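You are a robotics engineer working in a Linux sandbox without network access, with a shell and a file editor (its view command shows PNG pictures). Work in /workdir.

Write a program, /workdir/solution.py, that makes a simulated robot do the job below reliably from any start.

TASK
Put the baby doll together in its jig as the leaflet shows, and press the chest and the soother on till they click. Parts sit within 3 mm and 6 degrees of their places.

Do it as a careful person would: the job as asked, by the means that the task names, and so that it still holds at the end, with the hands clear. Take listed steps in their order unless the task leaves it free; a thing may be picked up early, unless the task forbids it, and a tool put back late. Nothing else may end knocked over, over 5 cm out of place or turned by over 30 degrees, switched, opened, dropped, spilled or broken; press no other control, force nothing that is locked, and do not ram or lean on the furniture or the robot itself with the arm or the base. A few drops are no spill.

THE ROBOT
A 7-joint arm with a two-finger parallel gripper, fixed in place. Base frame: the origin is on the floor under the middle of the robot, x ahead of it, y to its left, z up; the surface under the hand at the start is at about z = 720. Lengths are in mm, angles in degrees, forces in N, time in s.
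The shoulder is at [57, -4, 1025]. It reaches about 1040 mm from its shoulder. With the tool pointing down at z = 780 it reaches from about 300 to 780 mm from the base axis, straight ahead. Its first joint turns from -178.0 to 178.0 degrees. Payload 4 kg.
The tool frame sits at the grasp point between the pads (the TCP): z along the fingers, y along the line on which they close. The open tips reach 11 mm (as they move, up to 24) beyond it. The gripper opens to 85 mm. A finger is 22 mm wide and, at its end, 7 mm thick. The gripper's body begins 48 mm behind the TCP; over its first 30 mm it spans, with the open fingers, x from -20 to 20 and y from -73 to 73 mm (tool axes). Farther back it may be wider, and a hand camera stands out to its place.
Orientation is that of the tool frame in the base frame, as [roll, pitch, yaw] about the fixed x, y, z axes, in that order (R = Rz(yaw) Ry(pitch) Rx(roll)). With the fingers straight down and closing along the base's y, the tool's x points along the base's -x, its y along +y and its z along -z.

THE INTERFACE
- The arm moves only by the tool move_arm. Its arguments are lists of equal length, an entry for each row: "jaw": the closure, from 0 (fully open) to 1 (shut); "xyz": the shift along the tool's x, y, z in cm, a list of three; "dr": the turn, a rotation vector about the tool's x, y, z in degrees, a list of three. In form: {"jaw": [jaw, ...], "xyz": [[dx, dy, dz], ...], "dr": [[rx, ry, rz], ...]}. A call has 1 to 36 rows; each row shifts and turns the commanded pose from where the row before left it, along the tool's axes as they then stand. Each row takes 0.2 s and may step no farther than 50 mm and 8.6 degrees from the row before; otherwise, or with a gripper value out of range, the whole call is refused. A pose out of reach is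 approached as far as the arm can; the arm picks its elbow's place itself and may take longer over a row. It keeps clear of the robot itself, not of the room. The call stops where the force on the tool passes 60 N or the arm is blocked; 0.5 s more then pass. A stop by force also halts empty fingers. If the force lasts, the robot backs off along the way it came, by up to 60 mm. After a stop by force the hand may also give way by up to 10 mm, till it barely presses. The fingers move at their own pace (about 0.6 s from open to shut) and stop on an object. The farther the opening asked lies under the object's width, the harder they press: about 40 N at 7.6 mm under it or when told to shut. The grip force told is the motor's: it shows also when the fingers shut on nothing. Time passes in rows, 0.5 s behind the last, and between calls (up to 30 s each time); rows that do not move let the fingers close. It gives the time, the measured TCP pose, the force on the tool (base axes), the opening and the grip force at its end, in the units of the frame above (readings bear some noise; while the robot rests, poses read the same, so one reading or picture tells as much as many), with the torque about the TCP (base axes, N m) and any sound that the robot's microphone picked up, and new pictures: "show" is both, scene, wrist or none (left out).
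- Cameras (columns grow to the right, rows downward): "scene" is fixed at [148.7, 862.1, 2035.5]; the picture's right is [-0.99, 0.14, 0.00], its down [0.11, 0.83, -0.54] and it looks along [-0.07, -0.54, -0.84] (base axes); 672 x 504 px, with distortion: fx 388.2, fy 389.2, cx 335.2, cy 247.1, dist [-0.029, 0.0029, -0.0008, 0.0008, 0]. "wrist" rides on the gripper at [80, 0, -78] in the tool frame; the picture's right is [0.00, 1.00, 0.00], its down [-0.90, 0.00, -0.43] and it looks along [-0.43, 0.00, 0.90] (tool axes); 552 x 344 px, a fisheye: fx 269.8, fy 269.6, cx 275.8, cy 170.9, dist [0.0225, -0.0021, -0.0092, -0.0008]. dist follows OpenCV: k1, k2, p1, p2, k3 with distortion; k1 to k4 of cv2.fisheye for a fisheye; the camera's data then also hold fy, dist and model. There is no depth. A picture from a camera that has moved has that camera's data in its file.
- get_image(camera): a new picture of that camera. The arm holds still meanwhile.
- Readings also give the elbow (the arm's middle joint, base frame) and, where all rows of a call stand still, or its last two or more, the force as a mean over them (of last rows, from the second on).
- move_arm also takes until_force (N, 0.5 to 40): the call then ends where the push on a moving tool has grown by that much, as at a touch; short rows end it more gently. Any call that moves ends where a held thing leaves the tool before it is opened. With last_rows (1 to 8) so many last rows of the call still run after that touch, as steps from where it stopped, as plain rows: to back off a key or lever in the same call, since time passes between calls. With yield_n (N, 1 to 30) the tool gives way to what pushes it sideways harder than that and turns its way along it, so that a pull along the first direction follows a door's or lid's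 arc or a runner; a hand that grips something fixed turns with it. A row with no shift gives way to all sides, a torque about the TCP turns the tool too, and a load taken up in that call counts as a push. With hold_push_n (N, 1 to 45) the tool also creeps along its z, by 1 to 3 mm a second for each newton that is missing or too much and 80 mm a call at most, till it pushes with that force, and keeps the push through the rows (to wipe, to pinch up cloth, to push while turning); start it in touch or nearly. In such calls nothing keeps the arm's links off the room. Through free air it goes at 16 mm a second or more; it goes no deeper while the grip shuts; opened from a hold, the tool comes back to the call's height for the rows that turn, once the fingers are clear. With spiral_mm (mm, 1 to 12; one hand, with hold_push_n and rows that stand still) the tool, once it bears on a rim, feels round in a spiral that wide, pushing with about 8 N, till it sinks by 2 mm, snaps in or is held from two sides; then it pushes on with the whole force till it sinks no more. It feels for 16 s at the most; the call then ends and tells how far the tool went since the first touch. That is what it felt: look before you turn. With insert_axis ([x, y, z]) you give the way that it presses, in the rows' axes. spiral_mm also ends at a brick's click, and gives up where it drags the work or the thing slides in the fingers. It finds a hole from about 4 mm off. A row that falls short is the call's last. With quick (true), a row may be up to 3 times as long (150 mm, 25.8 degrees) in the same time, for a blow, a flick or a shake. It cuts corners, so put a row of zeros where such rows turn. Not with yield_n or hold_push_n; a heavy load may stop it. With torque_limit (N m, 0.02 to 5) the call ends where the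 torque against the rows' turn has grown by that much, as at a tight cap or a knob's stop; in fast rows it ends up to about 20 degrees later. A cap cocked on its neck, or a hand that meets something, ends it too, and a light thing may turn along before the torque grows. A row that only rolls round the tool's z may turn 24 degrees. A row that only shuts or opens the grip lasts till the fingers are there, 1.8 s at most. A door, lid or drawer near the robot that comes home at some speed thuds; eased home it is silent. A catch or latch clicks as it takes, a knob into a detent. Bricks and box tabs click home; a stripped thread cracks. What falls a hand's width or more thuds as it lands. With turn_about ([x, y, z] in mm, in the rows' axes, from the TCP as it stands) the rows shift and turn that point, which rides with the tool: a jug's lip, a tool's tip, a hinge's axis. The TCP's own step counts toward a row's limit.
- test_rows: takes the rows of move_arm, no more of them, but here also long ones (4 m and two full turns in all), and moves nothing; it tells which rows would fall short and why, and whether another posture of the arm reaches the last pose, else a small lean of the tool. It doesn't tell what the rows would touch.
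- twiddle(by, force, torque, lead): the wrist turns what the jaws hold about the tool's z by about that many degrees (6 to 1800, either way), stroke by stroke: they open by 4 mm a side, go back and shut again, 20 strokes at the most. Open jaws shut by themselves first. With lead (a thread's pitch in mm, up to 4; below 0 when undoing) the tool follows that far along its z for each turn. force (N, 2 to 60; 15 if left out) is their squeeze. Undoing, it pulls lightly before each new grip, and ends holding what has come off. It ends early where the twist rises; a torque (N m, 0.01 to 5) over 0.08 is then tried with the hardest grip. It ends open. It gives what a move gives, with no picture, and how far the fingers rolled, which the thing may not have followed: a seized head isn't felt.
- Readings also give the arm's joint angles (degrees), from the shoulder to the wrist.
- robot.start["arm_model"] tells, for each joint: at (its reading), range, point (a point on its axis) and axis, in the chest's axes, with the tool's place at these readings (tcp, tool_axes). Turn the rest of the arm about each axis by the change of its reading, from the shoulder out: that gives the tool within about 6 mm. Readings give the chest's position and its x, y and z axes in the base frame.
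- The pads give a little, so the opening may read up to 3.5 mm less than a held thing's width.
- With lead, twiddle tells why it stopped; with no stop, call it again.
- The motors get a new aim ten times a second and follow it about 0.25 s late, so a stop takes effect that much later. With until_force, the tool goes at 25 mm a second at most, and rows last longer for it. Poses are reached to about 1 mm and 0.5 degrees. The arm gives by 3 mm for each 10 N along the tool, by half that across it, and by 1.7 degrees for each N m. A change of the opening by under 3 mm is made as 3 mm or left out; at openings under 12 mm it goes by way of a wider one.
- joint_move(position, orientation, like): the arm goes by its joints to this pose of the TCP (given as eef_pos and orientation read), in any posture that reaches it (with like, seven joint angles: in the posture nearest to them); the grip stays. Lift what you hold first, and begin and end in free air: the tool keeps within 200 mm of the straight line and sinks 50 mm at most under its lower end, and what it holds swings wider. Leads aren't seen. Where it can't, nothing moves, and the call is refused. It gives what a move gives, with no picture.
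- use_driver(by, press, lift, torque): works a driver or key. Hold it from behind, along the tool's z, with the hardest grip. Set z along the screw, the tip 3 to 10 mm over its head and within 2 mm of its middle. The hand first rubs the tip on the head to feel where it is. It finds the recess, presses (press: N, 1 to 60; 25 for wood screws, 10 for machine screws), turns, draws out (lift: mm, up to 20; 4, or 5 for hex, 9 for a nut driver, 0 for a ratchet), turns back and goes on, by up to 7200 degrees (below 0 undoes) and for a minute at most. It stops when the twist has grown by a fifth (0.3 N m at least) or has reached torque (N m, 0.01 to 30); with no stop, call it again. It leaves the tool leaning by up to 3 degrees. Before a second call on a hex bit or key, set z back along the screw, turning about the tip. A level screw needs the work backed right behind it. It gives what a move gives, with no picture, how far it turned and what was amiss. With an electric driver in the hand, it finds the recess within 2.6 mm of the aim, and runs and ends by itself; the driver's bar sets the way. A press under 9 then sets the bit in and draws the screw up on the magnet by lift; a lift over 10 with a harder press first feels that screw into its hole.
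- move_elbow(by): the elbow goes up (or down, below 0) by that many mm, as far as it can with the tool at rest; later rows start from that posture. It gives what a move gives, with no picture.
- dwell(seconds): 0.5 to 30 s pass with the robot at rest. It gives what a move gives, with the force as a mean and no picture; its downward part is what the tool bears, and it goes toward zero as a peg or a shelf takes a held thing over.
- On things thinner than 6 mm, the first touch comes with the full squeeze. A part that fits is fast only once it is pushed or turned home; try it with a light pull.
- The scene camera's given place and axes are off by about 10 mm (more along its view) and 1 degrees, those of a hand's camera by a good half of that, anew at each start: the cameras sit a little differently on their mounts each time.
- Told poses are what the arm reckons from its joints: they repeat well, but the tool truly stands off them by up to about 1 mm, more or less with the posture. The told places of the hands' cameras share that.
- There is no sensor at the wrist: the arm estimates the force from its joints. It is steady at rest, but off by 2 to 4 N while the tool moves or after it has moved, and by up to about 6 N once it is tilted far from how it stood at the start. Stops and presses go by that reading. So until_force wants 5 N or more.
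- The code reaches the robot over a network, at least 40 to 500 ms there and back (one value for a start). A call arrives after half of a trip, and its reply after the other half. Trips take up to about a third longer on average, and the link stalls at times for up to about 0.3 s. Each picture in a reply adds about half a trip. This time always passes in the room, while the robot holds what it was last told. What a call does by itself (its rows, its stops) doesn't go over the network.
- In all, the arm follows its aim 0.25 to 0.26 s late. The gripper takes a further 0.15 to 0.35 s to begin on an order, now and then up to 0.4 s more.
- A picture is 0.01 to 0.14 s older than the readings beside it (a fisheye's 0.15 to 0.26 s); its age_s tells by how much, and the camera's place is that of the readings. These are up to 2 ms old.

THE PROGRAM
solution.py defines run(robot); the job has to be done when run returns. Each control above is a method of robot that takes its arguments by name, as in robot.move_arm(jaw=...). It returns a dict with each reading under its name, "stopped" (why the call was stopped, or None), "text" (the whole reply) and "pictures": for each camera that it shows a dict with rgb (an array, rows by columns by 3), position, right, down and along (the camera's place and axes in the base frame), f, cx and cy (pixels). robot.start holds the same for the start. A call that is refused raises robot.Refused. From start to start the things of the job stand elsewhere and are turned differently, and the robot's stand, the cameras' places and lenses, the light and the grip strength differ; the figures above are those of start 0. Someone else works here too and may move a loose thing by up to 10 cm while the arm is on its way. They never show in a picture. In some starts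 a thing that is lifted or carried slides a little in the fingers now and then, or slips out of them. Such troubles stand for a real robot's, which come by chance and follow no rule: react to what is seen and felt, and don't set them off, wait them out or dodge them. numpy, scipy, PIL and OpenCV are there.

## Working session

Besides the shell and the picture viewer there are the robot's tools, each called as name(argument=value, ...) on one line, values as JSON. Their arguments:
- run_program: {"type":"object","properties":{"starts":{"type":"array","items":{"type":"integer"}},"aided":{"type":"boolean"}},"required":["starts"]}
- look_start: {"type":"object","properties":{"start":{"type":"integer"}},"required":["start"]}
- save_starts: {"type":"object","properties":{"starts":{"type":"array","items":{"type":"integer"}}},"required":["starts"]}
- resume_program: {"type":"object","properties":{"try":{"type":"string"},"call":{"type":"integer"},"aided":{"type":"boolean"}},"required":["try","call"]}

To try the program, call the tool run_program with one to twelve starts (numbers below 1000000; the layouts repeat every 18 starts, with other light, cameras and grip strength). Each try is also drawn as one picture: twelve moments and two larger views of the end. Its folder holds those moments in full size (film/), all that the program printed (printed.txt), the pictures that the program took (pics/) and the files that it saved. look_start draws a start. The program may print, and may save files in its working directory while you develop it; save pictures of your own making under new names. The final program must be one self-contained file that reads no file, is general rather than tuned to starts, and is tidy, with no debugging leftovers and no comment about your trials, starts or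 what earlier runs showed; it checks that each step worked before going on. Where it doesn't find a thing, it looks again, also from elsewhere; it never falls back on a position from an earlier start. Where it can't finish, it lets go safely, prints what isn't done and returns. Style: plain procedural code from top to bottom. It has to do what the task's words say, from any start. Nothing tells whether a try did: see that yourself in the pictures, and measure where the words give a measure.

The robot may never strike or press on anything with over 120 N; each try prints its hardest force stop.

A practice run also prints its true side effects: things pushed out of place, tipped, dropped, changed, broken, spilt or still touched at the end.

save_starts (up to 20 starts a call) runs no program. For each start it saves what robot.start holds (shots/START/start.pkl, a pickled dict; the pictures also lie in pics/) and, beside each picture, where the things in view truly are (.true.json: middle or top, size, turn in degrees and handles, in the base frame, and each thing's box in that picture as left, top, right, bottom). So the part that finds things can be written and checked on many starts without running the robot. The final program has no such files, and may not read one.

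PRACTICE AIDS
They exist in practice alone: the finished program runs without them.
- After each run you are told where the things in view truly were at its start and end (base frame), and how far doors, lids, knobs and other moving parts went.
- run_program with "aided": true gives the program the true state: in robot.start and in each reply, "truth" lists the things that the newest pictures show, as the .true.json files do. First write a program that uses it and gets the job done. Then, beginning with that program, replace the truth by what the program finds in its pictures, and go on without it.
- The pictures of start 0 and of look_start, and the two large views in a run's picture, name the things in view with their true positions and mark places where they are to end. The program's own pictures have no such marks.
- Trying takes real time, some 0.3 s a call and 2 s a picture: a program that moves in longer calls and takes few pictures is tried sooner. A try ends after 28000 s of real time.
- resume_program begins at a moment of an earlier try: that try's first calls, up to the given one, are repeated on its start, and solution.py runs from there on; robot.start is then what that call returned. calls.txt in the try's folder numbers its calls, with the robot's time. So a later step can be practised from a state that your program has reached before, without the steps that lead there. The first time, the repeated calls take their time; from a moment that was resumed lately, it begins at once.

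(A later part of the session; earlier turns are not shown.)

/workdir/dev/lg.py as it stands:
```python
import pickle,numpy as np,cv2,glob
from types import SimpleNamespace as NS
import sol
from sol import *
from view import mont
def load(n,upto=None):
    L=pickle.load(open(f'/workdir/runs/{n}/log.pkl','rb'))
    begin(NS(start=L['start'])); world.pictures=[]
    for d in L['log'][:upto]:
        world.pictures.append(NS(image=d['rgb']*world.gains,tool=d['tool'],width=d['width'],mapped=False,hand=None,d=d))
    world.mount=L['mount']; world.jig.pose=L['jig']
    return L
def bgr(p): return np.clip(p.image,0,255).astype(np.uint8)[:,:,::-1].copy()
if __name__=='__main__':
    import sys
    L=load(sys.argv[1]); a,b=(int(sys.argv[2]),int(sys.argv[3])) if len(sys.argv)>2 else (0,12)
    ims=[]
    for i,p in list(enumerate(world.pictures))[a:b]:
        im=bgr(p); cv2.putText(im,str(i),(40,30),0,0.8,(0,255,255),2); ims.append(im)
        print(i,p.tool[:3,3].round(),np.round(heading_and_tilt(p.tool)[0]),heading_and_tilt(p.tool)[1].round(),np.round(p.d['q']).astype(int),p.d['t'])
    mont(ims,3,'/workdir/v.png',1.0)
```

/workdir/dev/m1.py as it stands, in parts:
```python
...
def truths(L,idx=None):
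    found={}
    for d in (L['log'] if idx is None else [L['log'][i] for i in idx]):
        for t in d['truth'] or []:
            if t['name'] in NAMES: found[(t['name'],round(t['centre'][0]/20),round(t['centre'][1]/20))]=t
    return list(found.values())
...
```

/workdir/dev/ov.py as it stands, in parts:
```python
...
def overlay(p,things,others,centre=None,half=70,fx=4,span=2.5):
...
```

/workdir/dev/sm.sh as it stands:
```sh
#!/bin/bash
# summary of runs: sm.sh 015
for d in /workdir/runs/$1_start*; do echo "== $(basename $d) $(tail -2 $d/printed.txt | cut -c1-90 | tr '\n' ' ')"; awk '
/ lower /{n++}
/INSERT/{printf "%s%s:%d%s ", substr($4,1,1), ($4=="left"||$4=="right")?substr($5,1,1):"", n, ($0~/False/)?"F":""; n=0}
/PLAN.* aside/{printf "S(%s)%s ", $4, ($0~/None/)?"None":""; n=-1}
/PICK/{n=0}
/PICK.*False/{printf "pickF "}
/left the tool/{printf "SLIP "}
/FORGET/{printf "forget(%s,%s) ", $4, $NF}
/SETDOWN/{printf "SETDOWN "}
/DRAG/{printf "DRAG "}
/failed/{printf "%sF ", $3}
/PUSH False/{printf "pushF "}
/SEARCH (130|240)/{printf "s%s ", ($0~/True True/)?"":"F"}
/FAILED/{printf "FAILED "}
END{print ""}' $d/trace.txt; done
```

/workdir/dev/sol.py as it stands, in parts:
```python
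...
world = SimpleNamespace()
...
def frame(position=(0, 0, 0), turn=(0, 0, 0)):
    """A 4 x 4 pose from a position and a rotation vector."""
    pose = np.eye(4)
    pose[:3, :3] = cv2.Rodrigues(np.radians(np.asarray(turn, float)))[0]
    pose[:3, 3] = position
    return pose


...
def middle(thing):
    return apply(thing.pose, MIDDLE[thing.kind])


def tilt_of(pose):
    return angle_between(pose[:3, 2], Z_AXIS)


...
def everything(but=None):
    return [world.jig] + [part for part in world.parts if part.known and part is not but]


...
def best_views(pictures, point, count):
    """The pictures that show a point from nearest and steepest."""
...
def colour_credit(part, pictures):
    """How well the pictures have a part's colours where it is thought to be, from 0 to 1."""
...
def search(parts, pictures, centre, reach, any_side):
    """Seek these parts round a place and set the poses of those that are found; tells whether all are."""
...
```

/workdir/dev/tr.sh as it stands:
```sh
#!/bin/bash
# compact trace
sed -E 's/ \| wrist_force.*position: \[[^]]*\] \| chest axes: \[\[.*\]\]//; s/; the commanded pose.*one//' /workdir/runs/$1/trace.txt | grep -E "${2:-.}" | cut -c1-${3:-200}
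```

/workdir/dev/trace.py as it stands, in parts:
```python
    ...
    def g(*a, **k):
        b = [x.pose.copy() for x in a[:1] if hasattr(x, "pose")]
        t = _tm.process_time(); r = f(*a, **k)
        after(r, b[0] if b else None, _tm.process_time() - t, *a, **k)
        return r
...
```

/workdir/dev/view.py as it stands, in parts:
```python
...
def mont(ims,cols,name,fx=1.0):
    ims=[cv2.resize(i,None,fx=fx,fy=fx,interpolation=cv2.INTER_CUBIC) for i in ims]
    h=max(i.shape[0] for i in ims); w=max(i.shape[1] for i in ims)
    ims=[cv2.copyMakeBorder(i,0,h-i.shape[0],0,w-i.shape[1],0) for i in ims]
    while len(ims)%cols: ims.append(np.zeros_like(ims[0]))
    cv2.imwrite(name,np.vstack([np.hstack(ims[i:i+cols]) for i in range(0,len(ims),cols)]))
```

run_program(starts=[1,4,11,14,16,17], aided=true)

```text
start 1: the program ran to its end; ended at 941 s after 432 calls; force stops 0; side effects: none; picture: runs/015_start1/film.png
truly, at the start (base frame, mm): doll back middle [586.0, 179.0, 732.0], turned -108.0 degrees; right doll leg middle [494.0, -154.0, 736.0], turned 61.0 degrees; right doll arm middle [764.0, 151.0, 729.0], turned -171.0 degrees; left doll leg middle [607.0, -259.0, 736.0], turned -105.0 degrees; left doll arm middle [686.0, 180.0, 729.0], turned 98.0 degrees; doll head middle [559.0, 40.0, 750.0], turned 11.0 degrees; steel weight middle [753.0, -30.0, 733.0], turned 37.0 degrees; steel weight middle [550.0, -227.0, 733.0], turned -158.0 degrees; voice drum middle [715.0, -144.0, 738.0], turned -58.0 degrees; doll chest middle [621.0, 305.0, 728.0], turned 65.0 degrees; soother middle [686.0, -24.0, 734.0], turned 151.0 degrees
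truly, at the end (base frame, mm): doll back middle [658.0, -57.0, 745.0], turned -90.0 degrees; right doll leg middle [637.0, -132.0, 752.0], turned -91.0 degrees; right doll arm middle [611.0, -20.0, 748.0], turned -90.0 degrees; left doll leg middle [676.0, -132.0, 752.0], turned -93.0 degrees; left doll arm middle [706.0, -21.0, 748.0], turned -92.0 degrees; doll head middle [660.0, 11.0, 756.0], turned -92.0 degrees; doll chest middle [658.0, -57.0, 760.0], turned -89.0 degrees; soother middle [686.0, -14.0, 732.0], turned 177.0 degrees; leaflet middle [917.0, -47.0, 853.0], turned -89.0 degrees
truly, parts that move: brown carton right wall turns from 90 (shut) to 0 (open) degrees: 2 at the start, 2 to 2 on the way, 2 at the end; brown carton right bottom flap turns from 90 (shut) to 0 (open) degrees: -0 at the start, -0 to -0 on the way, -0 at the end; brown carton right top flap turns from 90 (shut) to 0 (open) degrees: -0 at the start, -0 to -0 on the way, -0 at the end; brown carton back wall turns from 90 (shut) to 0 (open) degrees: 178 at the start, 178 to 178 on the way, 178 at the end; brown carton back bottom flap turns from 90 (shut) to 0 (open) degrees: 0 at the start, 0 to 0 on the way, 0 at the end; brown carton back top flap turns from 90 (shut) to 0 (open) degrees: 0 at the start, 0 to 0 on the way, 0 at the end
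Not done: not in place: soother.
cpu 100 sim 940.7 pics 114

start 4: the program ran to its end; ended at 926 s after 412 calls; force stops 0; side effects: none; picture: runs/015_start4/film.png
truly, at the start (base frame, mm): doll back middle [478.0, 47.0, 732.0], turned 140.0 degrees; right doll leg middle [519.0, -173.0, 736.0], turned -155.0 degrees; right doll arm middle [620.0, 261.0, 729.0], turned -175.0 degrees; left doll leg middle [632.0, -185.0, 736.0], turned -97.0 degrees; left doll arm middle [511.0, 296.0, 729.0], turned -152.0 degrees; doll head middle [723.0, 321.0, 750.0], turned 177.0 degrees; steel weight middle [635.0, -295.0, 733.0], turned -132.0 degrees; steel weight middle [728.0, -145.0, 745.0], turned 171.0 degrees; voice drum middle [698.0, -206.0, 733.0], turned -176.0 degrees; doll chest middle [496.0, 181.0, 728.0], turned -43.0 degrees; soother middle [518.0, -27.0, 728.0], turned 172.0 degrees; parts holder middle [743.0, -218.0, 726.0], turned -69.0 degrees; headboard middle [648.0, -345.0, 773.0], turned -90.0 degrees; leaflet middle [925.0, 58.0, 853.0], turned -89.0 degrees
truly, at the end (base frame, mm): doll back middle [658.0, 42.0, 745.0], turned -90.0 degrees; right doll leg middle [638.0, -32.0, 752.0], turned -90.0 degrees; right doll arm middle [610.0, 78.0, 748.0], turned -87.0 degrees; left doll leg middle [678.0, -33.0, 752.0], turned -90.0 degrees; left doll arm middle [706.0, 80.0, 748.0], turned -89.0 degrees; doll head middle [659.0, 109.0, 756.0], turned -90.0 degrees; doll chest middle [658.0, 42.0, 760.0], turned -90.0 degrees; soother middle [659.0, 98.0, 786.0], turned 172.0 degrees; leaflet middle [925.0, 58.0, 853.0], turned -89.0 degrees; parts holder middle [743.0, -217.0, 726.0], turned -69.0 degrees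; headboard middle [648.0, -345.0, 773.0], turned -90.0 degrees; footboard middle [648.0, -395.0, 773.0], turned -90.0 degrees
The doll is together; the chest and the soother have clicked.
cpu 81 sim 926.3 pics 111

start 11: the program ran to its end; ended at 694 s after 341 calls; force stops 0; side effects: none; picture: runs/015_start11/film.png
truly, at the start (base frame, mm): doll back middle [414.0, 201.0, 732.0], turned -121.0 degrees; right doll leg middle [449.0, -68.0, 736.0], turned -30.0 degrees; right doll arm middle [512.0, 37.0, 729.0], turned 171.0 degrees; left doll leg middle [619.0, -183.0, 736.0], turned -108.0 degrees; left doll arm middle [769.0, 154.0, 729.0], turned -21.0 degrees; doll head middle [562.0, 372.0, 750.0], turned -117.0 degrees; steel weight middle [774.0, 5.0, 733.0], turned 13.0 degrees; steel weight middle [841.0, -171.0, 733.0], turned -139.0 degrees; voice drum middle [687.0, -78.0, 733.0], turned 3.0 degrees; doll chest middle [656.0, 278.0, 728.0], turned 95.0 degrees; headboard middle [648.0, -295.0, 773.0], turned -90.0 degrees; footboard middle [648.0, -345.0, 773.0], turned -90.0 degrees; spindle middle [618.0, -395.0, 767.0], turned -90.0 degrees; parts holder middle [738.0, -145.0, 726.0], turned -90.0 degrees
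truly, at the end (base frame, mm): doll back middle [658.0, 93.0, 745.0], turned -91.0 degrees; right doll leg middle [637.0, 18.0, 752.0], turned -92.0 degrees; right doll arm middle [611.0, 129.0, 748.0], turned -90.0 degrees; left doll leg middle [678.0, 17.0, 752.0], turned -90.0 degrees; left doll arm middle [706.0, 128.0, 748.0], turned -91.0 degrees; doll head middle [660.0, 160.0, 756.0], turned -91.0 degrees; doll chest middle [658.0, 93.0, 760.0], turned -92.0 degrees; soother middle [660.0, 148.0, 786.0], turned -86.0 degrees; leaflet middle [927.0, 159.0, 853.0], turned -90.0 degrees; parts holder middle [738.0, -145.0, 726.0], turned -90.0 degrees
The doll is together; the chest and the soother have clicked.
cpu 54 sim 693.8 pics 89

start 14: the program ran to its end; ended at 784 s after 374 calls; force stops 0; side effects: none; picture: runs/015_start14/film.png
truly, at the start (base frame, mm): doll back middle [561.0, 430.0, 732.0], turned 79.0 degrees; right doll leg middle [580.0, -75.0, 736.0], turned 121.0 degrees; right doll arm middle [511.0, 152.0, 729.0], turned -125.0 degrees; left doll leg middle [699.0, -31.0, 736.0], turned -98.0 degrees; left doll arm middle [562.0, 304.0, 729.0], turned -38.0 degrees; doll head middle [659.0, 385.0, 750.0], turned 96.0 degrees; steel weight middle [852.0, -138.0, 728.0], turned 90.0 degrees; steel weight middle [530.0, 64.0, 733.0], turned -148.0 degrees; voice drum middle [757.0, -75.0, 733.0], turned -126.0 degrees; doll chest middle [869.0, 434.0, 728.0], turned -100.0 degrees; soother middle [758.0, 183.0, 734.0], turned 18.0 degrees; headboard middle [698.0, -195.0, 773.0], turned -90.0 degrees; footboard middle [698.0, -245.0, 773.0], turned -90.0 degrees; spindle middle [668.0, -295.0, 767.0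], turned -90.0 degrees; spindle middle [668.0, -341.0, 767.0], turned -90.0 degrees; peg holder middle [698.0, -266.0, 728.0], turned -90.0 degrees
truly, at the end (base frame, mm): doll back middle [708.0, 192.0, 745.0], turned -90.0 degrees; right doll leg middle [688.0, 118.0, 752.0], turned -91.0 degrees; right doll arm middle [661.0, 229.0, 748.0], turned -90.0 degrees; left doll leg middle [729.0, 118.0, 752.0], turned -89.0 degrees; left doll arm middle [756.0, 228.0, 748.0], turned -90.0 degrees; doll head middle [709.0, 259.0, 756.0], turned -91.0 degrees; doll chest middle [708.0, 192.0, 760.0], turned -90.0 degrees; soother middle [709.0, 248.0, 786.0], turned 17.0 degrees; leaflet middle [972.0, 88.0, 853.0], turned -93.0 degrees; parts holder middle [794.0, -56.0, 726.0], turned -87.0 degrees; headboard middle [697.0, -196.0, 773.0], turned -90.0 degrees; footboard middle [697.0, -246.0, 773.0], turned -90.0 degrees
The doll is together; the chest and the soother have clicked.
cpu 69 sim 783.5 pics 98

start 16: the program ran to its end; ended at 922 s after 468 calls; force stops 0; side effects: none; picture: runs/015_start16/film.png
truly, at the start (base frame, mm): doll back middle [436.0, 303.0, 732.0], turned 138.0 degrees; right doll leg middle [474.0, 164.0, 736.0], turned 151.0 degrees; right doll arm middle [483.0, 436.0, 729.0], turned -176.0 degrees; left doll leg middle [582.0, -120.0, 736.0], turned -78.0 degrees; left doll arm middle [674.0, 367.0, 729.0], turned -89.0 degrees; doll head middle [581.0, 337.0, 750.0], turned -119.0 degrees; steel weight middle [640.0, 210.0, 739.0], turned 50.0 degrees; steel weight middle [554.0, -36.0, 733.0], turned -148.0 degrees; voice drum middle [802.0, -189.0, 733.0], turned 123.0 degrees; doll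 chest middle [675.0, 457.0, 728.0], turned 156.0 degrees; soother middle [598.0, -42.0, 728.0], turned 106.0 degrees
truly, at the end (base frame, mm): doll back middle [658.0, 143.0, 745.0], turned -90.0 degrees; right doll leg middle [637.0, 68.0, 752.0], turned -92.0 degrees; right doll arm middle [611.0, 179.0, 748.0], turned -89.0 degrees; left doll leg middle [678.0, 68.0, 752.0], turned -90.0 degrees; left doll arm middle [706.0, 179.0, 748.0], turned -90.0 degrees; doll head middle [659.0, 211.0, 756.0], turned -90.0 degrees; doll chest middle [658.0, 143.0, 760.0], turned -90.0 degrees; soother middle [659.0, 199.0, 785.0], turned 106.0 degrees; leaflet middle [903.0, 171.0, 853.0], turned -88.0 degrees; parts holder middle [738.0, -95.0, 726.0], turned -90.0 degrees
The doll is together; the chest and the soother have clicked.
cpu 65 sim 921.7 pics 93

start 17: the program ran to its end; ended at 830 s after 440 calls; force stops 0; side effects: none; picture: runs/015_start17/film.png
truly, at the start (base frame, mm): doll back middle [741.0, -160.0, 732.0], turned 131.0 degrees; right doll leg middle [429.0, -238.0, 736.0], turned -41.0 degrees; right doll arm middle [910.0, -215.0, 729.0], turned 127.0 degrees; left doll leg middle [383.0, -509.0, 736.0], turned -165.0 degrees; left doll arm middle [762.0, -304.0, 729.0], turned -69.0 degrees; doll head middle [670.0, 16.0, 750.0], turned 104.0 degrees; steel weight middle [305.0, -399.0, 733.0], turned 60.0 degrees; steel weight middle [646.0, -323.0, 745.0], turned 168.0 degrees; voice drum middle [429.0, -332.0, 733.0], turned 76.0 degrees; doll chest middle [607.0, -87.0, 728.0], turned -176.0 degrees; soother middle [372.0, -367.0, 728.0], turned 28.0 degrees
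truly, at the end (base frame, mm): doll back middle [510.0, -180.0, 732.0], turned -120.0 degrees; right doll leg middle [429.0, -238.0, 736.0], turned -41.0 degrees; right doll arm middle [910.0, -215.0, 729.0], turned 127.0 degrees; left doll leg middle [383.0, -509.0, 736.0], turned -165.0 degrees; left doll arm middle [762.0, -304.0, 729.0], turned -69.0 degrees; doll head middle [670.0, 16.0, 750.0], turned 104.0 degrees; steel weight middle [305.0, -399.0, 733.0], turned 60.0 degrees; steel weight middle [609.0, -350.0, 740.0], turned -36.0 degrees; voice drum middle [429.0, -332.0, 733.0], turned 76.0 degrees; doll chest middle [607.0, -87.0, 728.0], turned -176.0 degrees; soother middle [372.0, -367.0, 728.0], turned 28.0 degrees; parts holder middle [490.0, -554.0, 726.0], turned -135.0 degrees; leaflet middle [808.0, -503.0, 853.0], turned -133.0 degrees
Not done: not in place: back, weight, weight, drum, right leg, left leg, right arm, left arm, head, chest, soother.
cpu 41 sim 829.6 pics 84
```

```bash
cd /workdir; dev/sm.sh 015; dev/tr.sh 015_start17 "EXAM w|lower|INSERT|PUSH|send|SEARCH|FORGET|PLAN|not|fail|PICK|still" 170 | head -22; echo; dev/tr.sh 015_start1 "soother|send|lower" 170 | sed -n '1,12p'; echo ...;  dev/tr.sh 015_start1 "." 170 | tail -22
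```

```text
== 015_start1 Not done: not in place: soother. cpu 100 sim 940.7 pics 114 
s S(soother) pickF b:2 w:1 w:1 d:1 rl:1 ll:1 ll:1 S(head) ra:4F ra:4F la:2 h:1 c:1 sF forget(soother,examine) sF FAILED 
== 015_start11 The doll is together; the chest and the soother have clicked. cpu 54 sim 693.8 pics 89 
b:1 w:1 w:1 s S(drum) s d:3 rl:1 ll:1 ra:1 la:1 h:1 c:1 s:2 
== 015_start14 The doll is together; the chest and the soother have clicked. cpu 69 sim 783.5 pics 98 
S(soother) b:1 w:1 s S(weight) s w:1 d:1 rl:1 ll:1 ra:1 la:1 h:1 S(chest)None forget(chest,draw_nearer) DRAG s c:1 s:1 
== 015_start16 The doll is together; the chest and the soother have clicked. cpu 65 sim 921.7 pics 93 
b:1 w:1 s S(weight) w:9F w:9F w:9F SETDOWN w:1 d:2 rl:1 ll:1 ra:1 la:1 h:1 c:1 s:1 
== 015_start17 Not done: not in place: back, weight, weight, drum, right leg, left leg, right arm, left a cpu 41 sim 829.6 pics 84 
b:1F b:1F SETDOWN b:1F b:1F SETDOWN b:1F b:1F SETDOWN b:1F b:1F SETDOWN b:1F b:1F SETDOWN b:1F b:1F SETDOWN b:1F b:1F SETDOWN b:1F b:1F SETDOWN b:1F b:1F SETDOWN b:1F b:1F SETDOWN b:1F b:1F SLIP CARRYF SETDOWN forget(back,let_go) s b:1F b:1F SETDOWN b:1F b:1F SETDOWN b:1F b:1F SETDOWN FAILED 
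== 015_start4 The doll is together; the chest and the soother have clicked. cpu 81 sim 926.3 pics 111 
b:1 SLIP CARRYF forget(weight,let_go) s w:1 s S(weight) SLIP CARRYF forget(weight,let_go) sF forget(weight,examine) s s S(weight) s w:1 d:1 rl:1 ll:1 ra:1 la:1 h:1 ll:1 c:1 s:2 
[58 p12] SEARCH 480 False True 13s
[83 p14] PLAN back doll 0.3s cost 6 pick [740.0, -159.0, 748.0] h131 t0 grip [2.0, 0.0, 27.8] place [600.0, -330.0, 761.0] h-135 t0 parttilt 0
[90 p15]   fit still_there back 1 sc 0.91 mv [-0.3, 0.0, -0.0] [0.0, 0.0, -0.1] ERR [-0.0, -0.1, 0.4] yaw 0.3 truetilt 0
[97 p15] PICK back True w 57.9 f 31.4
[112 p16]   lower [0.75, -0.15, 15.81] F [-0.6, -2.3, 1.2] w 57.9
[112 p16] INSERT back False [0.7, -0.19, 15.81] ray [0.46, 0.43, -0.78]
[117 p17]   lower [1.14, -0.0, 15.62] F [-1.3, -1.4, 0.7] w 57.9
[117 p17] INSERT back False [1.09, -0.05, 15.62] ray [0.46, 0.43, -0.78]
[119 p17]   lower [1.04, -0.0, 15.62] F [-1.2, -0.5, 0.0] w 57.9
[130 p17]   lower [0.51, 0.15, 0.4] F [-0.1, -1.1, 1.3] w 57.9
[143 p19] PLAN back doll 0.2s cost 5 pick [509.0, -181.0, 748.0] h-150 t0 grip [2.0, 0.0, 27.8] place [600.0, -330.0, 761.0] h-135 t0 parttilt 0
[148 p20]   fit still_there back 1 sc 0.94 mv [-0.3, -0.1, -0.0] [-0.0, 0.0, 0.0] ERR [0.4, 0.1, 0.4] yaw 0.2 truetilt 0
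[154 p20] PICK back True w 57.9 f 31.8
[164 p21]   lower [0.88, 0.27, 15.41] F [-0.6, -1.4, -0.6] w 57.9
[164 p21] INSERT back False [1.02, 0.19, 15.41] ray [0.46, 0.43, -0.77]
[169 p22]   lower [0.97, -0.12, 15.12] F [-1.5, -1.2, 1.1] w 57.9
[169 p22] INSERT back False [0.9, -0.06, 15.12] ray [0.46, 0.43, -0.78]
[172 p22]   lower [1.67, -0.22, 15.22] F [-0.1, -2.3, 0.1] w 57.9
[183 p22]   lower [0.72, -0.02, 0.21] F [0.1, -1.4, 1.2] w 57.9
[196 p24] PLAN back doll 0.2s cost 5 pick [509.0, -181.0, 748.0] h60 t0 grip [2.0, -0.0, 27.8] place [600.0, -330.0, 760.0] h45 t0 parttilt 0
[205 p25]   fit still_there back 1 sc 0.95 mv [-0.2, 0.2, -0.0] [0.0, -0.0, -0.1] ERR [0.1, 0.4, 0.4] yaw -0.2 truetilt 0
[212 p25] PICK back True w 57.9 f 31.4

[96 p16]   fit refit soother 2 sc 0.86 mv [-0.1, -0.1, 0.0] [-3.0, 3.2, 0.3] ERR [-0.8, -0.4, 0.7] yaw  truetilt 18
[100 p17] SEARCH 130 True True 3s soother True t17 ERR [-0.9, -0.7, 0.6] yaw  truetilt 18
[100 p17]   fit refit soother 3 sc 0.88 mv [0.0, -0.0, 0.1] [-1.1, 0.5, 0.2] ERR [-0.9, -0.7, 0.7] yaw  truetilt 18
[100 p17] EXAM soother True  at [685.0, -25.0, 735.0] tilt 18
[100 p17] PLAN soother aside 5.7s cost 32 pick [683.0, -21.0, 756.0] h1 t10 grip [-8.2, 0.0, 28.3] place [502.0, -300.0, 749.0] h0 t12 parttilt 0
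[117 p18]   fit still_there soother 1 sc 0.88 mv [0.5, -0.1, -0.0] [-0.0, 0.0, 0.0] ERR [-0.4, -0.8, 0.7] yaw  truetilt 18
[122 p18]   send pick_up STOP stopped in row 13: the force on the tool changed by as much  [] at [683.0, -21.0, 762.0] F [0.7, 1.7, -0.6] w 23.7
[123 p18] PICK soother False w 23.2 f 0.0
[157 p22]   lower [-0.46, -0.89, 8.44] F [0.8, -0.4, -0.4] w 57.9
[164 p22]   lower [0.15, -0.15, -0.76] F [0.2, 0.8, 0.2] w 57.9
[218 p28]   lower [0.16, 0.32, 0.2] F [1.9, 0.0, -0.1] w 16.0
[268 p34]   lower [-0.42, -0.19, 3.0] F [1.0, 1.1, 1.1] w 16.0
...
[789 p90]   fit see_in_hand chest 1 sc 0.75 mv [-0.1, 0.2, -0.0] [0.0, -0.1, -0.3] ERR [-0.6, -0.4, 0.6] yaw 0.2 truetilt 0
[789 p90]   fit see_in_hand chest 1 sc 0.72 mv [-0.1, -0.7, -0.6] [-0.0, -0.3, -0.0] ERR [-0.5, -1.2, 0.0] yaw 0.5 truetilt 0
[789 p90]   fit seat back 1 sc 0.68 mv [0.8, 0.4, 0.0] [-0.0, 0.0, 1.4] ERR [0.9, 0.8, 0.6] yaw 1.2 truetilt 0
[794 p90]   lower [-0.51, -0.37, 3.35] F [1.1, -1.0, 2.7] w 57.9
[794 p90] INSERT chest True [-0.4, -0.28, 3.36] ray [-0.0, -0.78, -0.62]
[805 p92]   fit refit chest 2 sc 0.88 mv [0.0, -0.6, -1.0] [-0.9, -0.6, 0.3] ERR [-0.5, -0.1, 1.7] yaw 0.4 truetilt 0
[805 p92] EXAM chest True  OFF [0.9, -0.4, 2.4] [0.8, -0.7, 0.2]
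[815 p92]   lower [0.16, 0.4, -2.2] F [0.2, 0.7, 6.1] w 0.0
[818 p92]   send g STOP  ['heard: snap'] at [658.0, -57.0, 793.0] F [-0.6, -0.8, 11.2] w 0.0
[820 p92] PUSH True [657.9, -56.9, 792.9] [0.3, -0.5, 2.6]
[827 p94]   fit refit chest 2 sc 0.88 mv [-0.3, -0.0, -1.6] [-0.1, 0.3, -0.0] ERR [0.2, -0.1, 2.1] yaw 0.4 truetilt 0
[827 p94] EXAM chest True  OFF [0.9, -0.7, 0.8] [0.5, -0.8, 0.1]
[827 p94] DONE chest
[842 p97] SEARCH 130 True False 2s soother False t18 ERR [-0.4, -10.8, 2.7] yaw  truetilt 98
[842 p97] FORGET soother examine
[857 p100] SEARCH 240 True False 8s soother False t18 
[887 p106] SEARCH 480 False False 2s soother False t18 ERR [-0.4, -10.8, 2.7] yaw  truetilt 98
[887 p106] SEARCH 480 True False 10s soother False t18 ERR [-0.4, -10.8, 2.7] yaw  truetilt 98
[924 p113] SEARCH 480 False False 4s soother False t18 ERR [-0.4, -10.8, 2.7] yaw  truetilt 98
[924 p113] SEARCH 480 True False 12s soother False t18 ERR [-0.4, -10.8, 2.7] yaw  truetilt 98
[924 p113] EXAM soother False  at [686.0, -25.0, 735.0] tilt 18
[924 p113] FAILED soother
```

```bash
cd /workdir && dev/tr.sh 015_start16 "." 150 | awk '/S.*weight aside/{f=1} f' | sed -n '1,24p' | grep -v "fit refit"; echo; dev/tr.sh 015_start1 "right arm|lower|left leg" 150 | awk '/PICK left leg/{f=1} f' | grep -v "refit\|set_level\|still" | head -30; dev/tr.sh 015_start4 "EXAM left leg|refit left leg" 150
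```

```text
[406 p51] PICK left leg True w 23.7 f 34.0
[413 p52]   fit see_in_hand left leg 1 sc 0.58 mv [1.2, -0.6, -0.0] [0.0, 0.0, 4.7] ERR [0.2, 0.1, -0.0] yaw -0.5 truetilt 1
[413 p52]   fit see_in_hand left leg 1 sc 0.69 mv [0.6, -0.3, -1.6] [-1.0, -0.2, 5.0] ERR [-0.4, 0.3, -1.6] yaw -0.2 truetilt 1
[418 p52]   lower [-0.24, -0.1, 3.13] F [1.1, -0.5, 0.4] w 23.2
[418 p52] INSERT left leg True [-0.46, -0.22, 3.04] ray [-0.32, 0.58, -0.75]
[431 p54] EXAM left leg True  OFF [-1.5, -2.4, 1.6] [0.8, 0.8, 1.3]
[431 p54] PLAN left leg doll 0.4s cost 10 pick [682.0, -129.0, 767.0] h116 t1 grip [42.0, 9.8, 29.3] place [684.0, -131.0, 766.0] h115 t0 parttilt 0
[448 p55] PICK left leg True w 23.2 f 33.5
[452 p56]   fit see_in_hand left leg 1 sc 0.66 mv [0.4, -0.3, -0.0] [0.0, 0.0, 2.2] ERR [-0.3, 1.4, 1.8] yaw -0.2 truetilt 1
[452 p56]   fit see_in_hand left leg 1 sc 0.86 mv [1.0, -1.3, -2.0] [-0.8, -0.2, 2.3] ERR [0.3, 0.3, -0.3] yaw -0.2 truetilt 1
[459 p56]   lower [-0.11, -0.12, -0.35] F [1.1, 0.8, 2.3] w 23.2
[459 p56] INSERT left leg True [-0.33, -0.19, -0.39] ray [0.24, -0.62, -0.74]
[470 p58] EXAM left leg True  OFF [0.1, -0.6, 1.1] [0.6, 0.4, 0.0]
[470 p58] DONE left leg
[481 p60] EXAM right arm True level at [763.0, 151.0, 730.0] tilt 0
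[515 p63]   lower [-0.41, -0.31, 0.1] F [0.3, 0.0, -0.2] w 58.4
[548 p67] EXAM right arm True level at [763.0, 151.0, 730.0] tilt 0
[548 p67] PLAN right arm doll 0.2s cost 15 pick [749.0, 147.0, 749.0] h-76 t12 grip [0.5, -24.6, 28.4] place [612.0, -35.0, 768.0] h3 t12 parttilt 0
[559 p68] PICK right arm True w 18.4 f 33.8
[566 p69]   fit see_in_hand right arm 1 sc 0.95 mv [0.4, 0.2, 0.1] [0.2, 0.0, -0.9] ERR [0.8, -0.0, 0.1] yaw -0.0 truetilt 1
[566 p69]   fit see_in_hand right arm 1 sc 0.97 mv [-0.1, 0.1, -0.9] [0.2, 0.9, -0.8] ERR [0.3, -0.1, -0.9] yaw 0.0 truetilt 1
[571 p69]   lower [0.57, -0.09, 6.15] F [2.3, -1.3, 1.8] w 18.4
[577 p69]   lower [0.2, -0.54, 5.55] F [0.9, -0.3, 1.8] w 17.9
[582 p69]   lower [0.18, -0.04, 5.45] F [0.2, 0.5, 0.4] w 17.9
[589 p69]   lower [-0.31, -0.54, 5.85] F [1.1, -0.2, 2.4] w 17.9
[590 p69] INSERT right arm False [0.09, -0.97, 8.34] ray [-0.49, 0.08, -0.87]
[592 p70]   fit see_in_hand right arm 1 sc 0.88 mv [0.1, 0.0, 0.0] [0.1, 0.0, -0.3] ERR [0.2, -0.1, 0.2] yaw -0.3 truetilt 1
[592 p70]   fit see_in_hand right arm 1 sc 0.88 mv [-0.1, -0.0, -0.4] [0.0, 0.7, -0.3] ERR [0.1, -0.2, -0.2] yaw -0.4 truetilt 1
[596 p70]   lower [0.05, -0.67, 5.66] F [0.2, 0.7, 3.2] w 17.9
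[602 p70]   lower [-0.23, 0.06, 5.66] F [2.7, 1.2, 2.0] w 17.9
[554 p66]   fit refit left leg 2 sc 0.95 mv [0.1, 0.6, 1.7] [-0.7, 0.5, 0.1] ERR [0.0, -0.8, -0.4] yaw -0.1 truetilt 0
[554 p66] EXAM left leg True level at [632.0, -186.0, 736.0] tilt 0
[597 p70]   fit refit left leg 2 sc 0.83 mv [0.1, -0.2, 1.6] [0.4, -1.1, 0.8] ERR [0.1, -1.0, -0.2] yaw 0.3 truetilt 0
[597 p70] EXAM left leg True  OFF [-0.1, -0.8, 0.6] [1.2, 0.3, 0.9]
[753 p90]   fit refit left leg 2 sc 0.87 mv [-0.3, 1.0, 0.1] [-0.3, 0.4, 0.1] ERR [-0.2, -0.0, -0.1] yaw 0.4 truetilt 0
[760 p92]   fit refit left leg 2 sc 0.84 mv [0.1, -0.6, -0.0] [0.4, -0.1, 0.1] ERR [-0.1, -0.7, -0.2] yaw 0.4 truetilt 0
[760 p92] EXAM left leg True  OFF [-1.5, 2.5, 0.7] [0.9, 0.5, 2.5]
[796 p96]   fit refit left leg 2 sc 0.84 mv [-0.3, -0.6, 0.0] [0.6, -0.9, -0.4] ERR [-0.7, -0.3, -0.2] yaw 0.1 truetilt 0
[796 p96] EXAM left leg True  OFF [0.2, -0.5, 0.7] [0.6, 0.5, -0.1]
```

```bash
cd /workdir/dev; cat > g1.py <<'E'
from d5 import *
from ov import overlay
import sol
L=load('015_start17',13); T=truths(L,range(13)); print([(k,p[:3,3].round().tolist()) for k,p in L['log'][13]['parts'] if k=='weight'])
print([t['centre'] for t in T if 'weight' in t['name']])
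pics=world.pictures[1:]
for p,(k,pose) in zip(world.parts,L['log'][13]['parts']): p.pose=pose; p.known=True
J=sol.judge
def jj(g,P):
    r=J(g,P); v=best_views(P,middle(g),4); print('   ',round(r,2),round(colour_credit(g,v),2),middle(g).round(),round(tilt_of(g.pose))); return r
sol.judge=jj
ws=world.parts[1:3]; cs=[middle(w) for w in ws]+[np.array((646,-323,745.))]
for w in ws: w.pose=frame()
search(ws,pics,middle(world.jig),480,False)
mont([overlay(q,ws,everything(),c,30,4) for c in cs for q in best_views(pics,c,4)],4,'/workdir/v.png')
E
python3 g1.py
```

```text
[('weight', [306.0, -399.0, 719.0]), ('weight', [633.0, -91.0, 730.0])]
[[305.0, -399.0, 733.0], [646.0, -323.0, 745.0]]
    0.58 0.64 [ 306. -399.  732.] 0
    0.6 0.78 [ 646. -323.  745.] 0
    0.59 0.88 [633. -92. 742.] 0
    0.49 0.79 [631. -76. 732.] 0
```

View /workdir/v.png

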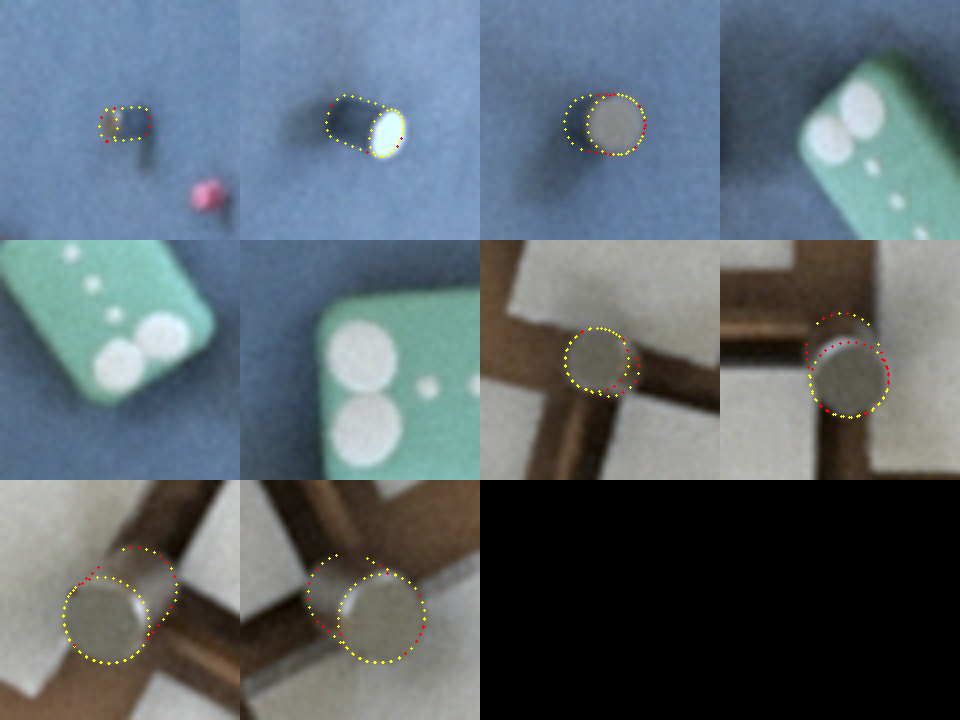

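```bash
cd /workdir && for r in 014_start0 015_start1 015_start4 015_start11 015_start14 015_start16; do grep -E "fit (seat|set_level) (back|head)" runs/$r/trace.txt | tail -n +3 | sed -E 's/.*fit (se.)[a-z_]* (.)[a-z]* . sc (....).*ERR \[([^,]*), ([^,]*),.*yaw ([^ ]*) .*/\1\2 \3 \4,\5,\6/' | tr '\n' '|'; echo; done; dev/tr.sh 015_start16 "." 150 | awk '/PLAN weight aside/{f=1} f' | grep -E "see_in|lower|INSERT|PICK|PLAN|seat" | sed -n '1,22p'
```

```text
seab 0.97 -0.0,0.1,-0.1|seab 0.89 0.6,0.6,-0.2|seab 0.92 0.1,1.0,-0.1|seab 0.86 -0.7,-0.0,-0.4|seab 0.84 -0.3,0.6,-0.1|seab 0.81 -0.1,0.8,-0.1|seab 0.90 -0.5,0.7,-0.0|seth 0.95 0.5,0.1,-0.0|seab 0.61 0.4,0.5,0.6|setb 0.76 0.4,0.2,-0.2|seab 0.93 0.5,-0.2,0.4|seah 0.88 -0.3,-0.0,-0.5|
setb 0.91 -0.1,-0.2,-0.1|seab 0.95 -0.3,-0.5,0.1|seab 0.82 0.0,-0.5,-0.3|seab 0.86 -0.6,0.0,-0.4|seab 0.71 -0.7,-0.3,-0.5|seab 0.50 2.9,-0.5,-0.3|seab 0.78 -0.1,-0.5,-0.1|seth 0.92 0.2,-0.8,0.3|seth 0.91 -0.0,-0.1,0.2|seab 0.76 0.1,-0.2,-0.2|seab 0.76 -0.2,-0.1,0.2|seab 0.81 0.6,-0.2,-0.9|seth 0.92 -0.3,0.1,0.2|seab 0.63 0.4,-0.2,-0.5|setb 0.68 0.1,0.4,-0.2|seab 0.68 0.9,0.8,1.2|
seab 0.97 0.5,-0.3,0.3|seab 0.88 0.8,-0.8,0.1|seab 0.90 0.4,-0.4,0.3|seab 0.76 0.4,-0.6,0.1|seab 0.70 1.7,-0.7,1.4|seab 0.77 0.1,-0.9,0.3|seab 0.96 0.7,-0.8,-0.0|seth 0.95 -0.2,-0.2,0.1|seab 0.77 -0.7,-3.2,0.2|setb 0.74 0.0,-0.3,-0.1|seab 0.82 0.1,-0.3,0.1|seab 0.96 0.0,-0.6,-0.0|seah 0.95 0.4,-0.7,0.2|
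seab 0.98 -0.2,-0.5,-0.1|seab 0.95 0.1,-0.7,-0.3|seab 0.88 0.1,0.8,-0.4|seab 0.61 -2.0,-0.4,-1.4|seab 0.86 -0.2,0.2,0.1|seab 0.82 0.4,0.5,-0.1|seab 0.93 1.0,0.2,-1.1|seth 0.94 -0.1,0.1,-0.5|seab 0.70 -0.0,0.5,-1.0|setb 0.75 0.1,-0.6,0.2|seab 0.57 -0.9,-0.8,-1.6|seah 0.83 -0.7,-1.6,-0.5|
setb 0.97 -0.1,0.3,-0.4|seab 0.96 -0.0,0.4,-0.5|seab 0.87 -0.0,0.2,-0.1|seab 0.94 -0.2,1.0,-0.2|seab 0.88 0.1,0.4,-0.3|seab 0.60 0.8,-0.3,0.6|seab 0.81 -0.5,0.4,-0.0|seab 0.98 0.1,0.3,-0.5|seth 0.92 -0.3,0.2,0.3|seab 0.82 -0.7,0.5,-0.1|setb 0.79 -0.8,-0.4,-0.2|seab 0.00 -0.8,-0.4,-0.2|seah 0.88 -0.6,0.2,-0.2|
seab 0.98 -0.0,0.3,-0.1|seab 0.87 0.3,0.3,-0.1|seab 0.82 0.1,0.5,-0.2|seab 0.87 0.5,0.4,-0.3|seab 0.93 -0.1,0.4,-0.3|seab 0.91 0.3,0.9,-0.1|seab 0.55 -1.4,-0.2,-0.9|seab 0.38 1.0,-0.4,0.2|seab 0.81 -0.4,0.6,0.0|seab 0.77 -0.5,0.4,-0.0|seth 0.95 0.0,-0.1,0.1|seab 1.00 -0.6,1.6,0.5|setb 0.74 0.3,-0.0,-0.2|seab 0.00 0.3,-0.0,-0.2|seah 0.67 -0.2,-0.4,1.0|
[184 p27] PLAN weight aside 16.0s cost 10 pick [638.0, 210.0, 768.0] h-90 t0 grip [0.0, 0.0, 41.6] place [480.0, 270.0, 762.0] h-90 t0 parttilt 0
[214 p28] PICK weight True w 16.5 f 23.5
[224 p28]   lower [0.47, 0.16, -0.17] F [0.4, 1.0, -0.2] w 16.0
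[237 p30] PLAN weight doll 3.9s cost 11 pick [482.0, 271.0, 762.0] h-15 t0 grip [0.0, 0.0, 41.6] place [647.0, 127.0, 778.0] h-30 t0 parttilt 0
[252 p31] PICK weight True w 16.0 f 23.8
[259 p32]   fit see_in_hand weight 1 sc 0.78 mv [0.2, 0.1, -0.0] [-0.0, -0.0, 0.0] ERR [0.7, -0.1, 0.2] yaw  truetilt 0
[259 p32]   fit see_in_hand weight 1 sc 0.95 mv [-1.5, 1.0, -2.5] [-2.3, -3.7, 0.0] ERR [-1.0, 0.8, -2.3] yaw  truetilt 0
[259 p32]   fit seat back 1 sc 0.87 mv [0.4, -0.0, 0.0] [-0.0, 0.0, -0.1] ERR [0.3, 0.3, -0.3] yaw -0.1 truetilt 0
[264 p32]   lower [0.38, 0.11, 7.36] F [-1.6, 0.2, 1.3] w 16.0
[269 p32]   lower [0.67, 0.03, 7.06] F [-1.6, 1.4, -1.9] w 16.0
[274 p32]   lower [0.87, 0.15, 7.36] F [-0.1, 0.0, -1.5] w 16.0
[280 p32]   lower [1.06, -0.34, 7.56] F [-2.5, 1.3, -1.6] w 16.0
[285 p32]   lower [0.77, -0.5, 7.36] F [-1.8, 0.5, -0.5] w 16.0
[290 p32]   lower [1.34, -0.25, 7.36] F [-0.3, 0.2, 1.2] w 16.0
[296 p32]   lower [1.38, -0.74, 7.26] F [-2.0, 0.9, -0.1] w 16.0
[301 p32]   lower [1.71, -0.94, 7.16] F [-0.1, 0.2, -1.5] w 16.0
[306 p32]   lower [1.73, -0.93, 7.26] F [-0.9, -0.3, -1.9] w 16.0
[307 p32] INSERT weight False [1.04, -0.43, 10.35] ray [-0.53, 0.27, -0.8]
[309 p33]   fit see_in_hand weight 1 sc 0.92 mv [0.0, -0.0, -0.0] [-0.0, 0.0, 0.0] ERR [-1.2, 0.8, -2.5] yaw  truetilt 4
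[309 p33]   fit see_in_hand weight 1 sc 0.96 mv [-0.6, 0.3, -0.7] [-0.2, -0.3, -0.0] ERR [-1.8, 1.1, -3.3] yaw  truetilt 4
[309 p33]   fit seat back 1 sc 0.82 mv [-0.2, 0.2, 0.0] [-0.0, 0.0, -0.1] ERR [0.1, 0.5, -0.3] yaw -0.2 truetilt 0
[314 p33]   lower [1.37, -0.71, 7.26] F [-0.3, -0.2, -1.3] w 16.0
```

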